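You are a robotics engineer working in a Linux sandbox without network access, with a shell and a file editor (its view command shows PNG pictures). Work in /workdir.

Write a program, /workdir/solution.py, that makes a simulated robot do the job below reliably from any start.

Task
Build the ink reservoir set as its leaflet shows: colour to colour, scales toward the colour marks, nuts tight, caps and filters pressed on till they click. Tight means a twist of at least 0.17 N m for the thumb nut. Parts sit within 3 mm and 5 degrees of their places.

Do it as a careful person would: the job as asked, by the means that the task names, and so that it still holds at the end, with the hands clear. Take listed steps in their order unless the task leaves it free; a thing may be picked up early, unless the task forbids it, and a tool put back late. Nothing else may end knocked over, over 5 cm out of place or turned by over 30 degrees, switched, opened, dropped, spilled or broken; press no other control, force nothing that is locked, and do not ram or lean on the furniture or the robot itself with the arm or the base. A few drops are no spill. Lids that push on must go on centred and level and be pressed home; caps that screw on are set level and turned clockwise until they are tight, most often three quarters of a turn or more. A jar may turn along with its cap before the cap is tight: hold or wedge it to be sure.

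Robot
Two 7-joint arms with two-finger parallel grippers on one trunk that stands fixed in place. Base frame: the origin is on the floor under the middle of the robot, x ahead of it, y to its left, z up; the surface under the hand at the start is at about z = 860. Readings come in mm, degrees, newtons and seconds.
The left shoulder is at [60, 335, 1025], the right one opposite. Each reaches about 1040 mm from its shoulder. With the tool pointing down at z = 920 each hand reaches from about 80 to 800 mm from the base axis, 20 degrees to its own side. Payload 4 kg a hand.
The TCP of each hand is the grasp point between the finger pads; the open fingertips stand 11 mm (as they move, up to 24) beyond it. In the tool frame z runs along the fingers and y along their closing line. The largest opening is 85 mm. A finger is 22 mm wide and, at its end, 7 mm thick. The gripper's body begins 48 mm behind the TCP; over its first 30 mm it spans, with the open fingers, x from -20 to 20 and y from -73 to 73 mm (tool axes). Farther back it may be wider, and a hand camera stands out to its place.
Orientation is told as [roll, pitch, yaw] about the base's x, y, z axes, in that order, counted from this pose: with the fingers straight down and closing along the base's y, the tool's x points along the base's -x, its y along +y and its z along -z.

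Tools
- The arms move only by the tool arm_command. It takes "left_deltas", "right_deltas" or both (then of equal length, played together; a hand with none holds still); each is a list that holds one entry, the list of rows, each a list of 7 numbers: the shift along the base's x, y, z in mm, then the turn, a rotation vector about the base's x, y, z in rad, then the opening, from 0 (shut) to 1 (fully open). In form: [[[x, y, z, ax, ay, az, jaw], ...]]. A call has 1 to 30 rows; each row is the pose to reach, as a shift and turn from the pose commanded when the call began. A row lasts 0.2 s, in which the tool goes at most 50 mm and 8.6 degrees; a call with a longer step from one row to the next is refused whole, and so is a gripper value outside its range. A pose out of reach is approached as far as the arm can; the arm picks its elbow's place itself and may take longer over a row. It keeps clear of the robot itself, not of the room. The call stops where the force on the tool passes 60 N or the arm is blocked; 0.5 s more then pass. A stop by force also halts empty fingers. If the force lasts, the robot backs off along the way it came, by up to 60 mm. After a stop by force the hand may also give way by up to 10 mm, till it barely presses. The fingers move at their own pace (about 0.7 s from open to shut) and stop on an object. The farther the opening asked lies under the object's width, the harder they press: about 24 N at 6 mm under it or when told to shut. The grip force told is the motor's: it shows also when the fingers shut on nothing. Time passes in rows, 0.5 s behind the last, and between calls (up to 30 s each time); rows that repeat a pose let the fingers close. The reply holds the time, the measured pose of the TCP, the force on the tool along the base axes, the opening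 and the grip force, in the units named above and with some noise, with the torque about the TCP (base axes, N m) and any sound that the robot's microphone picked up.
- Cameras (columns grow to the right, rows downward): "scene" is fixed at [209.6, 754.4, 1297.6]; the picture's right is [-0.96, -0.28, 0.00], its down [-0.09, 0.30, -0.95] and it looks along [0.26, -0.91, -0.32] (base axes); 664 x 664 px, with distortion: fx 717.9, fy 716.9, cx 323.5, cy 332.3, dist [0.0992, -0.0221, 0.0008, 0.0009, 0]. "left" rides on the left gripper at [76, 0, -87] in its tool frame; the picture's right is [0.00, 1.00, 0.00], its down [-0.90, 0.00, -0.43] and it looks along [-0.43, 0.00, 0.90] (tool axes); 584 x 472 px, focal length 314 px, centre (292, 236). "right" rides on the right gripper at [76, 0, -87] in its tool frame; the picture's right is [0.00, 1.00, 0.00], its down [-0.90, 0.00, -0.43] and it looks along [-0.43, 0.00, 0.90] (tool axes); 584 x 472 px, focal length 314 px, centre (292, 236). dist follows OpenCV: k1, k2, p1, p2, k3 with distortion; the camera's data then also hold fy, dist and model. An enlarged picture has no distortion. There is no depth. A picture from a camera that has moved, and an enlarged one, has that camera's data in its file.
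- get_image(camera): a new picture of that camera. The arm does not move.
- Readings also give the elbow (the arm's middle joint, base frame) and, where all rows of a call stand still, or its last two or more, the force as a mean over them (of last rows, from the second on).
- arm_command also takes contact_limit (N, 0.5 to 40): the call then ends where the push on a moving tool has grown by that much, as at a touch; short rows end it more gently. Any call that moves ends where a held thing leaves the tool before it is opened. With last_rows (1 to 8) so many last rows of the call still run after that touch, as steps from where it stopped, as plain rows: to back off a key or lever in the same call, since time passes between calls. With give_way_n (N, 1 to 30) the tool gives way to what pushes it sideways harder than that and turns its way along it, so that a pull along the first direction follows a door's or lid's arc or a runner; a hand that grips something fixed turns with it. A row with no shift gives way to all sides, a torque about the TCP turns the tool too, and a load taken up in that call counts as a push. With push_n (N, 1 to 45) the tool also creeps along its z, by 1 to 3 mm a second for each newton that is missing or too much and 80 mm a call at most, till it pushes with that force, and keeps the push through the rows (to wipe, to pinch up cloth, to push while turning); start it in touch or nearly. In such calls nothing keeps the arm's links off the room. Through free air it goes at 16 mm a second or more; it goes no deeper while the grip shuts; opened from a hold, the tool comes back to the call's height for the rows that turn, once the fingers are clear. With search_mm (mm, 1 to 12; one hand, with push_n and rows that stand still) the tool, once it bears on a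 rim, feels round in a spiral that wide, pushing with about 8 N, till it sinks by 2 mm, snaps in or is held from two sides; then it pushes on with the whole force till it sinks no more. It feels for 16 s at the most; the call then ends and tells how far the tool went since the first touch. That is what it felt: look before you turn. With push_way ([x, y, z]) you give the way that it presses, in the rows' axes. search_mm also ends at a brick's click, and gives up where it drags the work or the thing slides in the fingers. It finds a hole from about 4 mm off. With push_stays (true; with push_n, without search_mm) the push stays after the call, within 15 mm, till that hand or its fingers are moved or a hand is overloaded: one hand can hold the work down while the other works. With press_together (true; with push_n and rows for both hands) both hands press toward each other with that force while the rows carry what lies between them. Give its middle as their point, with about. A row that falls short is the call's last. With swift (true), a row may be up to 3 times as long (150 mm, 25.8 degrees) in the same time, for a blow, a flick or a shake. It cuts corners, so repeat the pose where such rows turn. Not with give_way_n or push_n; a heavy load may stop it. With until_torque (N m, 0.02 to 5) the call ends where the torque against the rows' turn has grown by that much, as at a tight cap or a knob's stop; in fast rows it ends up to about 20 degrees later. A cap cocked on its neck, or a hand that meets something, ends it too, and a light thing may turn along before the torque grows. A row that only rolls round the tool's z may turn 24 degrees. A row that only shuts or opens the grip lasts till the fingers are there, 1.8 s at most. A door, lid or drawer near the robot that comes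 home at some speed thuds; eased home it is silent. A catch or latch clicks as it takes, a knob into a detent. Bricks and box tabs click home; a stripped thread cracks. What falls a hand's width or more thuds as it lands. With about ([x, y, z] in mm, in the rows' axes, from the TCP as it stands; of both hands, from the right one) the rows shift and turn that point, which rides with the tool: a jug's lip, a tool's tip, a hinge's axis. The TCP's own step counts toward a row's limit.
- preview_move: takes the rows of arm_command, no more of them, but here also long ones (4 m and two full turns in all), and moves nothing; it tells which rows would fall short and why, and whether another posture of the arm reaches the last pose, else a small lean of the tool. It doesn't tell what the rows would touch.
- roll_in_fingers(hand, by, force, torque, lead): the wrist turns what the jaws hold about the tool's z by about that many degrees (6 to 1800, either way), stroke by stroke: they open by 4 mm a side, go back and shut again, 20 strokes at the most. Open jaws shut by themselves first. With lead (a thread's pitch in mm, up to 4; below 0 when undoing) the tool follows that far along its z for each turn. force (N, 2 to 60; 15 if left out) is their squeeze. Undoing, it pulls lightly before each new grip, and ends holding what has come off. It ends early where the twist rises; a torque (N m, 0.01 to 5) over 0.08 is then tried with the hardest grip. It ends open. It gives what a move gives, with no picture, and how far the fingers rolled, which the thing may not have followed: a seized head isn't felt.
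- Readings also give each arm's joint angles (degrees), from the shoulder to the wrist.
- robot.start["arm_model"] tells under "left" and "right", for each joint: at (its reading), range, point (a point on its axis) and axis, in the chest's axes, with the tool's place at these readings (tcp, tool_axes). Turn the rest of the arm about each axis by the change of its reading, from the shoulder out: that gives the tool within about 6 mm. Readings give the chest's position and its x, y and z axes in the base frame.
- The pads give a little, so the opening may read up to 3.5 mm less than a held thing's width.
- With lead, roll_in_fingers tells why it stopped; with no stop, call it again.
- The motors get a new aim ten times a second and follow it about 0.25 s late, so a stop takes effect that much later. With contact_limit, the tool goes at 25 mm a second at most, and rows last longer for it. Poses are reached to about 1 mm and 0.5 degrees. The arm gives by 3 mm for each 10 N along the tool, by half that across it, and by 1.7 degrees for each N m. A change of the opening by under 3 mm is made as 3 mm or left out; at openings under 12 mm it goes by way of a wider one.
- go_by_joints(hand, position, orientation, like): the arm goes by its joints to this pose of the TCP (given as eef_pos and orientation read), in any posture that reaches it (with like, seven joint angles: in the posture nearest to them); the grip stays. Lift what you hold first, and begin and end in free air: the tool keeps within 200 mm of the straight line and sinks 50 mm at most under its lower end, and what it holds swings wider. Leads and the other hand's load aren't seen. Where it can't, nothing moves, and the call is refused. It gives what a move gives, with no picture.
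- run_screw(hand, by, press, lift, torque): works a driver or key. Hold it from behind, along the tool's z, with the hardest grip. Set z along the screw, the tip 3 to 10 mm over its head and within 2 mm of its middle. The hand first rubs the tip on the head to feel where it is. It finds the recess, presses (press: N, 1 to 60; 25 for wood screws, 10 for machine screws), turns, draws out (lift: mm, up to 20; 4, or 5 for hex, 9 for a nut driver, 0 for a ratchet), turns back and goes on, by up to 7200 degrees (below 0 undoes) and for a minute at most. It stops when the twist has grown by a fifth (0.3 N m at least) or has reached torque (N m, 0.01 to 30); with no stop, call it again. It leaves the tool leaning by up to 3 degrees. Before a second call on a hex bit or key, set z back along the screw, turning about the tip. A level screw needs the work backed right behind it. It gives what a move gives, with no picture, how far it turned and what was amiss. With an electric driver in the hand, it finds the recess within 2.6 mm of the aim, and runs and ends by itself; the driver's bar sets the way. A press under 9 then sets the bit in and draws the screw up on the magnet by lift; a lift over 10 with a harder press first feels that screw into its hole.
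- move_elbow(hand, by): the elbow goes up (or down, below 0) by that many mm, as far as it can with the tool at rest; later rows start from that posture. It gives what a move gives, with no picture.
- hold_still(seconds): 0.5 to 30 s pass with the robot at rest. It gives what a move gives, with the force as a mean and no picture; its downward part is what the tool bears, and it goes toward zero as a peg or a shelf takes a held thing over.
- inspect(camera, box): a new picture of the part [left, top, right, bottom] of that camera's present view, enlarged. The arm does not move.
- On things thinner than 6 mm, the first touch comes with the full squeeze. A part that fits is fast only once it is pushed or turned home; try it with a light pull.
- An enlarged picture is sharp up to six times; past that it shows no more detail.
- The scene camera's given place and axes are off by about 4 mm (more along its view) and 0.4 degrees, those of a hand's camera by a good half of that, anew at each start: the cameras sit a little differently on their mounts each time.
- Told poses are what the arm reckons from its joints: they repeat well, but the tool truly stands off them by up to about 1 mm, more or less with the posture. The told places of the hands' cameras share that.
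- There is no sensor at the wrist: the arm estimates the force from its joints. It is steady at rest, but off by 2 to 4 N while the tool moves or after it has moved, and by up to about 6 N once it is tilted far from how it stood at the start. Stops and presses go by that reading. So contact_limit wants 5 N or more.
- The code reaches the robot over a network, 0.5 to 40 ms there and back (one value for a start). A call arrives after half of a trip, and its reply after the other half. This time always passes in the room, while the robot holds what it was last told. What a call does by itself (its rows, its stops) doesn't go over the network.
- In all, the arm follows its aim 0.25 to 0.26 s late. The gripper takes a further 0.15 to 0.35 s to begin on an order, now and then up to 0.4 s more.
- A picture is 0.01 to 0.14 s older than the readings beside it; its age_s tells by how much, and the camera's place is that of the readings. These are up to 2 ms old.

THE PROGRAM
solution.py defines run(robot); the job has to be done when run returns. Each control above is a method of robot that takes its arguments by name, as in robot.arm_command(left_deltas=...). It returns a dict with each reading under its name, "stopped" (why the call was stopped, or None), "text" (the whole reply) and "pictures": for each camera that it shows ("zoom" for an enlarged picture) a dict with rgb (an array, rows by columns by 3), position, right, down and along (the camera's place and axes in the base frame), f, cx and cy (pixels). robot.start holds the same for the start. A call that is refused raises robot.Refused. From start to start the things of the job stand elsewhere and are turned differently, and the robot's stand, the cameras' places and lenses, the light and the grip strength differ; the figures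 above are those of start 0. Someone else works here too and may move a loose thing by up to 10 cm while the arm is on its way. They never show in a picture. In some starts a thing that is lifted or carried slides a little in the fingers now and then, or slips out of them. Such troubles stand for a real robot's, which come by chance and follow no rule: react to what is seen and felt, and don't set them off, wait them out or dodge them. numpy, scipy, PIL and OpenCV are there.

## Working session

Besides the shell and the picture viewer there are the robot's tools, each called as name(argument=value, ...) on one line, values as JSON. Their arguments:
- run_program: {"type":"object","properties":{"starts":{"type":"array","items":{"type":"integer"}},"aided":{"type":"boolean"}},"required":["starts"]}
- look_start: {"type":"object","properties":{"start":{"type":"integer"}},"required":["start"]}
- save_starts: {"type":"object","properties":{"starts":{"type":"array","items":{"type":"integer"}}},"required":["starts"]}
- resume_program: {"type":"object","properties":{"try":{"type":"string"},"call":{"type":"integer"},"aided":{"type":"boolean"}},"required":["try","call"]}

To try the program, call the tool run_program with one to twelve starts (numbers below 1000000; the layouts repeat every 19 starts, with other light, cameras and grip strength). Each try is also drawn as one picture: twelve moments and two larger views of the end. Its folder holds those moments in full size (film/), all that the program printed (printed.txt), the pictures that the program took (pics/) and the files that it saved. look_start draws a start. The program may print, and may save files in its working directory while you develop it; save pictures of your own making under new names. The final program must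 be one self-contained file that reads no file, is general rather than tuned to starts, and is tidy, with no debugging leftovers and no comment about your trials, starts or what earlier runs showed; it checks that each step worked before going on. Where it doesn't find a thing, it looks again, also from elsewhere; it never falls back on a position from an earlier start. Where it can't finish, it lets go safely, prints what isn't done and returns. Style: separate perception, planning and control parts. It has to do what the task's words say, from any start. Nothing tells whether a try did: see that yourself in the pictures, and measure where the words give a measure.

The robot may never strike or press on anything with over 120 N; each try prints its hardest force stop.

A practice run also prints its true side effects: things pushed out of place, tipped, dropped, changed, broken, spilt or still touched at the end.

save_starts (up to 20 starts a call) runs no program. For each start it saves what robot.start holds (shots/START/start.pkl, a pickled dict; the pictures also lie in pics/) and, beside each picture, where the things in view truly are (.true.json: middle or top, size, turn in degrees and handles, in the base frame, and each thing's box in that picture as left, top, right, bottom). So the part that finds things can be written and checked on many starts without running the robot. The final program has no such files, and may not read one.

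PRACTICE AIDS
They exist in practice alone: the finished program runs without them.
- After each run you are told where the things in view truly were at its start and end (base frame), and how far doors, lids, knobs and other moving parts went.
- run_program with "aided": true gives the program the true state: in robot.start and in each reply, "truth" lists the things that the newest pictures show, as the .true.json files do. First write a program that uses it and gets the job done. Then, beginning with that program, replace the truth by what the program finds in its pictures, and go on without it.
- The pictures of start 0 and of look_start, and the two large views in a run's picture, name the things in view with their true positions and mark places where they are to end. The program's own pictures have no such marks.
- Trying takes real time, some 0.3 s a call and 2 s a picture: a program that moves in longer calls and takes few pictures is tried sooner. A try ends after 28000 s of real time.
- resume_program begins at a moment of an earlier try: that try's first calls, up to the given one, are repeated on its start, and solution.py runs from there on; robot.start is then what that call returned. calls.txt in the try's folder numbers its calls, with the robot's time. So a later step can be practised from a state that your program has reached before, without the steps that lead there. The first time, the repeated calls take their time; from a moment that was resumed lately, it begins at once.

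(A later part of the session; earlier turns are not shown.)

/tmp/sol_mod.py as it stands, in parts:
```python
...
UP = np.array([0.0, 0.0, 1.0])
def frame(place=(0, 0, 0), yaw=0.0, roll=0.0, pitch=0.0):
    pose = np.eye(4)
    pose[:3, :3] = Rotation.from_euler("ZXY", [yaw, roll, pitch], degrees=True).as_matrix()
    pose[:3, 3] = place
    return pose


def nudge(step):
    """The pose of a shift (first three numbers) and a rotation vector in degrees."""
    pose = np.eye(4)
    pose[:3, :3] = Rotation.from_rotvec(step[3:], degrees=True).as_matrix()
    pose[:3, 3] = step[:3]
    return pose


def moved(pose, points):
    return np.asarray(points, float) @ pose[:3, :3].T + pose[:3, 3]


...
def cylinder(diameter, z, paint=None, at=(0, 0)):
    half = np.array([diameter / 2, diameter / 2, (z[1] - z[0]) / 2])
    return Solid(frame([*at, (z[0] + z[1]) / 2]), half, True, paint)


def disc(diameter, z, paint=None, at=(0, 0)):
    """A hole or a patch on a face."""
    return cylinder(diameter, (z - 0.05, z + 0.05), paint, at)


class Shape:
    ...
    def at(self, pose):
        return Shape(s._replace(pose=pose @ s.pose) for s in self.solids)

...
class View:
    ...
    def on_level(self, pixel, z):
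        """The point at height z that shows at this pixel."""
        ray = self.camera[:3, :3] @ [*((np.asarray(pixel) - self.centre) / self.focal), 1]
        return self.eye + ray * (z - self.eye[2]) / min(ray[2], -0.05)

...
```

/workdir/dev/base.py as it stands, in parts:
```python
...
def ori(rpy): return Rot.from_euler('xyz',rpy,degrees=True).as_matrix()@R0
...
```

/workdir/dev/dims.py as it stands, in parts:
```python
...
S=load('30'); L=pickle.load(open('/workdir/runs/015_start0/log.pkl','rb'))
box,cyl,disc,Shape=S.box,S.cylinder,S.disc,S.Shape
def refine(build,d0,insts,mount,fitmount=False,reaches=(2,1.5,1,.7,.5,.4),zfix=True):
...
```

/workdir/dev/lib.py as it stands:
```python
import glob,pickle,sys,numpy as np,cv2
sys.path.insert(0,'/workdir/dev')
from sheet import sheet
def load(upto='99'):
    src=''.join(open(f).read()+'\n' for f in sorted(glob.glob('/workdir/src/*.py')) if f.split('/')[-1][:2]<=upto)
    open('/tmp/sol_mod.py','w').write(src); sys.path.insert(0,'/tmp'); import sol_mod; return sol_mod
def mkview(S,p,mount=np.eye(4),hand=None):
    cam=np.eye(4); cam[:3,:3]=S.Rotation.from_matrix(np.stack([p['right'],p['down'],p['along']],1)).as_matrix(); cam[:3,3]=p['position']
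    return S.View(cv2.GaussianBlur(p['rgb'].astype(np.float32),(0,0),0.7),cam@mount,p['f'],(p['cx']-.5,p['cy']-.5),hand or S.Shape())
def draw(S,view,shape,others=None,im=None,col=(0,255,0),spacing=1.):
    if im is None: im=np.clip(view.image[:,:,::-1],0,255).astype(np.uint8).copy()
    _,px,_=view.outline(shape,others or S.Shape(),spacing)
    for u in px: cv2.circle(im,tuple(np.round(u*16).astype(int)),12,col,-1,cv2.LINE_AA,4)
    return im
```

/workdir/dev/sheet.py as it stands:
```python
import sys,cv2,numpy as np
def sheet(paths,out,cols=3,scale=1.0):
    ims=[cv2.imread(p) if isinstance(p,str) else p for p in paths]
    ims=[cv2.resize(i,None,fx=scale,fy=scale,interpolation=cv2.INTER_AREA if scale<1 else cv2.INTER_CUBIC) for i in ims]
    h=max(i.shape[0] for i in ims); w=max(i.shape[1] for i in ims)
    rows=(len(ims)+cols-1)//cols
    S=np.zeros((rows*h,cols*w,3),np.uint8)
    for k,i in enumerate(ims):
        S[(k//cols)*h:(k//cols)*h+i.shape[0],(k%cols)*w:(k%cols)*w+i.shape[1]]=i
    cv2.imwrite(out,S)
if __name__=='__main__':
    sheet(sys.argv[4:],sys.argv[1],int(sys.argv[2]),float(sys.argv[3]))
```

View /tmp/a.png

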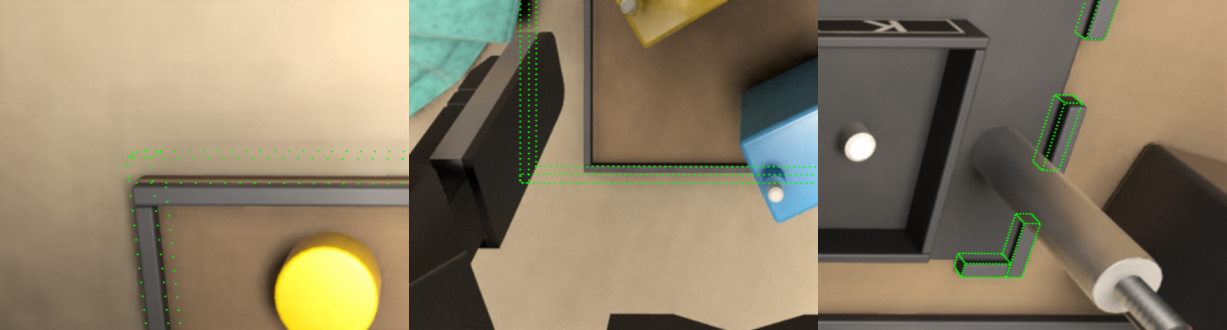

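```bash
cd /workdir/dev; cat > m3.py <<'E'
from dims import *
mR=pickle.load(open('/tmp/mountR.pkl','rb'))
mL=S.nudge([1.91,-1.69,-.03,.07,-.28,-.1])
for i,m,pts in((61,mR,[(190,263),(226,296)]),(49,mR,[(400,277),(366,300)]),(84,mL,[(249,246)])):
    v=mkview(S,L[i]['pic'],m); print([v.on_level(u,870).round(1) for u in pts])
def tray(x,y,h,t=4):
    return Shape([box((-x,-x+t),(-y,y),(0,h)),box((x-t,x),(-y,y),(0,h)),box((-x,x),(-y,-y+t),(0,h)),box((-x,x),(y-t,y),(0,h))])
d,ps,_,_=refine(tray,dict(x=126,y=310,h=10,t=4),[(S.frame((546,-50.5,860)),[[45,46,49],[54],[56,59],[61],[26,39]])],mR,reaches=(2,1.5,1,1))
E
python3 m3.py; grep -h -o '"name": "[^"]*\(board\|holder\)[^}]*}' ../start0/pics/*.json ../runs/01*/pics/*.json 2>/dev/null| head -2; python3 - <<'E'
import pickle
for r in ('013','014'):
    L=pickle.load(open(f'/workdir/runs/{r}_start0/log.pkl','rb'))
    for e in L:
        for t in e['r'].get('truth',[]):
            if 'board' in t['name'] or 'leaf' in t['name'] or 'holder' in t['name']: print(t)
E
```

```text
[array([ 420.9, -359.6,  870. ]), array([ 425.5, -354.9,  870. ])]
[array([ 669.4, -359.9,  870. ]), array([ 666. , -354.9,  870. ])]
[array([420.4, 260.5, 870. ])]
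{'x': 126.12, 'y': 318.39, 'h': 6.29, 't': 3.11}
  pose [546.08 -43.09 860.  ] -0.07 [[-0.22, 0.59, -0.15], [0.25, -0.7, 0.35], [-0.02, -0.56, 0.31], [0.94, 0.67, -0.03], [-0.94, 0.0, 1.1]]
{'name': 'reservoir holder', 'centre': [604.0, -49.0, 915.0], 'size': [260.0, 80.0, 97.0], 'yaw': -90.0, 'tilt': 0, 'foot_top_z': [866.0, 963.0]}
{'name': 'brown job board', 'centre': [546.0, -50.0, 867.0], 'size': [620.0, 250.0, 15.0], 'yaw': -90.0, 'tilt': 0, 'foot_top_z': [860.0, 875.0]}
{'name': 'reservoir holder', 'centre': [604.0, -50.0, 915.0], 'size': [260.0, 80.0, 97.0], 'yaw': -90.0, 'tilt': 0, 'foot_top_z': [866.0, 963.0]}
{'name': 'reservoir holder', 'centre': [604.0, -50.0, 915.0], 'size': [260.0, 80.0, 97.0], 'yaw': -90.0, 'tilt': 0, 'foot_top_z': [866.0, 963.0]}
{'name': 'brown job board', 'centre': [546.0, -50.0, 867.0], 'size': [620.0, 250.0, 15.0], 'yaw': -90.0, 'tilt': 0, 'foot_top_z': [860.0, 875.0]}
{'name': 'reservoir set leaflet', 'centre': [835.0, -275.0, 1082.0], 'size': [400.0, 115.0, 265.0], 'yaw': -90.0, 'tilt': 0, 'foot_top_z': [950.0, 1215.0]}
{'name': 'reservoir holder', 'centre': [604.0, -49.0, 915.0], 'size': [260.0, 80.0, 97.0], 'yaw': -90.0, 'tilt': 0, 'foot_top_z': [866.0, 963.0]}
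{'name': 'brown job board', 'centre': [546.0, -50.0, 867.0], 'size': [620.0, 250.0, 15.0], 'yaw': -90.0, 'tilt': 0, 'foot_top_z': [860.0, 875.0]}
{'name': 'reservoir set leaflet', 'centre': [835.0, -275.0, 1082.0], 'size': [400.0, 115.0, 265.0], 'yaw': -90.0, 'tilt': 0, 'foot_top_z': [950.0, 1215.0]}
{'name': 'reservoir holder', 'centre': [609.0, -78.0, 922.0], 'size': [260.0, 80.0, 97.0], 'yaw': -77.0, 'tilt': 4, 'foot_top_z': [866.0, 978.0]}
{'name': 'brown job board', 'centre': [546.0, -50.0, 867.0], 'size': [620.0, 250.0, 15.0], 'yaw': -90.0, 'tilt': 0, 'foot_top_z': [860.0, 875.0]}
{'name': 'reservoir set leaflet', 'centre': [835.0, -275.0, 1082.0], 'size': [400.0, 115.0, 265.0], 'yaw': -90.0, 'tilt': 0, 'foot_top_z': [950.0, 1215.0]}
{'name': 'brown job board', 'centre': [546.0, -50.0, 867.0], 'size': [620.0, 250.0, 15.0], 'yaw': -90.0, 'tilt': 0, 'foot_top_z': [860.0, 875.0]}
{'name': 'reservoir holder', 'centre': [609.0, -78.0, 922.0], 'size': [260.0, 80.0, 97.0], 'yaw': -77.0, 'tilt': 4, 'foot_top_z': [866.0, 978.0]}
{'name': 'reservoir holder', 'centre': [609.0, -78.0, 922.0], 'size': [260.0, 80.0, 97.0], 'yaw': -77.0, 'tilt': 4, 'foot_top_z': [866.0, 978.0]}
{'name': 'brown job board', 'centre': [546.0, -50.0, 867.0], 'size': [620.0, 250.0, 15.0], 'yaw': -90.0, 'tilt': 0, 'foot_top_z': [860.0, 875.0]}
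{'name': 'reservoir holder', 'centre': [609.0, -77.0, 923.0], 'size': [260.0, 80.0, 97.0], 'yaw': -78.0, 'tilt': 4, 'foot_top_z': [866.0, 980.0]}
{'name': 'brown job board', 'centre': [546.0, -50.0, 867.0], 'size': [620.0, 250.0, 15.0], 'yaw': -90.0, 'tilt': 0, 'foot_top_z': [860.0, 875.0]}
{'name': 'reservoir holder', 'centre': [608.0, -78.0, 922.0], 'size': [260.0, 80.0, 97.0], 'yaw': -78.0, 'tilt': 4, 'foot_top_z': [866.0, 978.0]}
{'name': 'brown job board', 'centre': [546.0, -50.0, 867.0], 'size': [620.0, 250.0, 15.0], 'yaw': -90.0, 'tilt': 0, 'foot_top_z': [860.0, 875.0]}
{'name': 'cartridge carrier leaflet', 'centre': [830.0, 175.0, 1082.0], 'size': [400.0, 115.0, 265.0], 'yaw': -90.0, 'tilt': 0, 'foot_top_z': [950.0, 1215.0]}
{'name': 'reservoir holder', 'centre': [604.0, -50.0, 915.0], 'size': [260.0, 80.0, 97.0], 'yaw': -90.0, 'tilt': 0, 'foot_top_z': [866.0, 963.0]}
{'name': 'brown job board', 'centre': [546.0, -50.0, 867.0], 'size': [620.0, 250.0, 15.0], 'yaw': -90.0, 'tilt': 0, 'foot_top_z': [860.0, 875.0]}
{'name': 'reservoir holder', 'centre': [604.0, -49.0, 915.0], 'size': [260.0, 80.0, 97.0], 'yaw': -90.0, 'tilt': 0, 'foot_top_z': [866.0, 963.0]}
{'name': 'brown job board', 'centre': [546.0, -50.0, 867.0], 'size': [620.0, 250.0, 15.0], 'yaw': -90.0, 'tilt': 0, 'foot_top_z': [860.0, 875.0]}
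{'name': 'reservoir holder', 'centre': [604.0, -49.0, 915.0], 'size': [260.0, 80.0, 97.0], 'yaw': -90.0, 'tilt': 0, 'foot_top_z': [866.0, 963.0]}
{'name': 'reservoir holder', 'centre': [604.0, -49.0, 915.0], 'size': [260.0, 80.0, 97.0], 'yaw': -90.0, 'tilt': 0, 'foot_top_z': [866.0, 963.0]}
```

```bash
cd /workdir; cat > src/20_kit.py <<'E'
# ======================================================================================
# The set's parts and the robot's hand
# ======================================================================================

INKS = ("black", "blue", "pink", "yellow")

# The carrier's frame lies on the floor of its bays, in their middle, with the colour marks
# toward -x. A part's frame lies in the middle of its foot, with z up.
BAYS = (75.0, 25.0, -25.0, -75.0)
POSTS = ((4.0, 116.0), (4.0, -116.0))
SHOULDER, BAR_TOP, STUD_TIP, THREAD = 72.0, 80.0, 92.0, 6.0
NECK, VENT = (-16.5, 0.0), (20.0, 0.0)
CAP_SEAT, FILTER_SEAT = 72.0, 81.0
TRAY_FLOOR, TABLE_TOP = -5.0, -11.0
TRAY_X, TRAY_Y = (-183.0, 67.0), (-310.0, 310.0)
BAR_RESTS_X, BAR_RESTS_TOP = -143.0, 3.0
TABLE_HEIGHT = 860.0


@lru_cache(None)
def carrier_shape():
    solids = [box((-40, 40), (-129.6, 129.6), (TRAY_FLOOR, 0), "black")]
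    for y in BAYS:
        solids.append(cylinder(8, (0, 8), None, (0, y)))
        for side in (-1, 1):
            solids.append(box(side * np.array([29.1, 31.3]), (y - 23.3, y + 23.3), (0, 15.7), "black"))
            solids.append(box((-29.1, 29.1), y + side * np.array([21.1, 23.3]), (0, 15.7), "black"))
    for post in POSTS:
        solids += [cylinder(13.8, (0, SHOULDER), None, post), cylinder(6, (SHOULDER, STUD_TIP - 0.6), None, post)]
    return Shape(solids)


@lru_cache(None)
def fixture_shape():
    """The tray's rim, the bar's rests and the carrier's stops, in the carrier's frame."""
    rim = (TABLE_TOP, TABLE_TOP + 10)
    solids = []
    for side, x, y in zip((-1, 1), TRAY_X, TRAY_Y):
        solids += [box((x, x - 4 * side), TRAY_Y, rim), box(TRAY_X, (y, y - 4 * side), rim),
                   box(BAR_RESTS_X + np.array([-15, 15]), side * np.array([66, 74]), (TRAY_FLOOR, BAR_RESTS_TOP)),
                   box((-45, 45), side * np.array([130.5, 135]), (TRAY_FLOOR, 2))]
        solids += [box((x, x * 1.11), side * np.array([116, 131]), (TRAY_FLOOR, 2)) for x in (-40.5, 40.5)]
    return Shape(solids)


@lru_cache(None)
def ground_shape():
    return Shape([box((-400, 400), (-900, 900), (TABLE_TOP - 100, TABLE_TOP)),
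                  box(TRAY_X, TRAY_Y, (TABLE_TOP - 50, TRAY_FLOOR))])


@lru_cache(None)
def keep_out_shape():
    """Room left to the leaflets behind the tray and to whatever lies beside it."""
    beside = [box((-260, 200), side * np.array([350, 700]), (TABLE_TOP, TABLE_TOP + 50)) for side in (-1, 1)]
    return Shape(beside + [box((143, 400), (-900, 900), (45, 100)), box((160, 400), (-900, 900), (45, 380))])


@dataclass(frozen=True)
class Kind:
    """A kind of part: its build, and how the fingers take it."""
    name: str
    build: object
    size: tuple
    round: bool
    reversible: bool
    hold_height: float
    depths: tuple


SEAL = Kind("port seal", lambda paint: [cylinder(18, (0, 9.9), paint), disc(8.9, 9.9), disc(8.9, 0)],
            (18, 18, 10), True, True, 5, (2.5, 1.5, 0.5, -0.5))
RESERVOIR = Kind("reservoir", lambda paint: [box((-27.6, 27.6), (-19.6, 19.6), (0.4, 71.4), paint),
                                             cylinder(16.3, (71.4, 79.6), paint, NECK), disc(13.2, 79.6, "black", NECK),
                                             cylinder(10, (71.4, 81), paint, VENT), cylinder(6.2, (81, 87.5), "white", VENT)],
                 (56, 40, 72), False, False, 56, (12, 4))
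BAR = Kind("strap bar", lambda paint: [box((-7.9, 7.9), (-125.5, 125.5), (0, 8), paint)]
           + [disc(7.8, z, None, (0, y)) for _, y in POSTS for z in (0, 8)],
           (16, 252, 8), False, True, 4, (3, 2, 1))
NUT = Kind("thumb nut", lambda paint: [cylinder(24.3, (0, 14.1), paint), disc(6.4, 14.1), disc(6.4, 0)],
           (24, 24, 14), True, True, 7, (4, 2.5, 1))
CAP = Kind("filler cap", lambda paint: [cylinder(20.9, (0, 13.8), paint), disc(16.5, 0)],
           (21, 21, 14), True, False, 7, (4, 2.5, 1))
FILTER = Kind("vent filter", lambda paint: [cylinder(17.8, (11.2, 19.9), paint), cylinder(12.4, (0, 11.2), paint),
                                            disc(13.2, 19.9, "white"), disc(6, 0)],
              (18, 18, 20), True, False, 15.5, (7, 4, 2))


@lru_cache(None)
def part_shape(kind, paint):
    return Shape(kind.build(paint))


@dataclass(eq=False)
class Part:
    kind: Kind
    paint: str
    pose: object = None
    fitted: bool = False

    @property
    def shape(self):
        return part_shape(self.kind, self.paint)

    @property
    def middle(self):
        return moved(self.pose, UP * self.kind.size[2] / 2)

    def __str__(self):
        return f"{self.paint} {self.kind.name}" if self.paint in INKS else self.kind.name


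FULL_OPENING = 85.0
CAMERA_MOUNT = np.array([[0, -0.9026, -0.4305, 76], [1, 0, 0, 0], [0, -0.4305, 0.9026, -87], [0, 0, 0, 1]])
CAMERA_FOCAL, CAMERA_SIZE = 314.0, np.array([584, 472])


def fingertip(opening):
    """How far the fingertips stand beyond the tool's centre point."""
    return float(np.interp(opening, [21, 30, 42, 56, 70, 85], [24.3, 23.7, 22.3, 20.2, 16.4, 11]))


@lru_cache(None)
def finger_shape(opening):
    """The fingers in the tool's frame, for a whole number of millimetres of opening."""
    tip, solids = fingertip(opening), []
    for side in (-1, 1):
        for half_width, outward, z in ((11, (0, 7), (tip - 38, tip)), (7.5, (7, 13.5), (tip - 38, tip - 5)),
                                       (14, (3, 22), (tip - 50, tip - 34)), (20, (0, 33), (-64, tip - 44))):
            solids.append(box((-half_width, half_width), side * (opening / 2 + np.array(outward)), z))
    return Shape(solids)


@lru_cache(None)
def wrist_shape():
    return Shape([box((-20, 20), (-73, 73), (-100, -52)), cylinder(78, (-150, -84)), cylinder(94, (-360, -140)),
                  box((66, 102), (-14, 14), (-118, -82)), box((30, 80), (-8, 8), (-135, -100)),
                  box((-54, -30), (-20, 20), (-123, -82)), box((30, 84), (-48, 48), (-172, -133))])

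E
cat > dev/m4.py <<'E'
from lib import *
from base import ori
S=load('30'); L=pickle.load(open('/workdir/runs/015_start0/log.pkl','rb'))
mR=pickle.load(open('/tmp/mountR.pkl','rb'))
ims=[]
for i in (60,62,63,64):
    r=L[i]['r']; T=np.eye(4); T[:3,:3]=ori(r['right_orientation']); T[:3,3]=r['right_eef_pos']
    v=mkview(S,L[i]['pic'],mR); ims.append(draw(S,v,S.finger_shape(round(r['right_grip_width'])).at(T),spacing=1))
    if i==60: print((np.linalg.inv(T)@mkview(S,L[i]['pic']).camera).round(4))
sheet(ims,'/tmp/a.png',2,.8)
E
cd dev; python3 m4.py
```

```text
[[ 3.00000e-04 -9.03000e-01 -4.29600e-01  7.59472e+01]
 [ 1.00000e+00  1.30000e-03 -1.90000e-03  2.94100e-01]
 [ 2.30000e-03 -4.29600e-01  9.03000e-01 -8.76342e+01]
 [ 0.00000e+00  0.00000e+00  0.00000e+00  1.00000e+00]]
```

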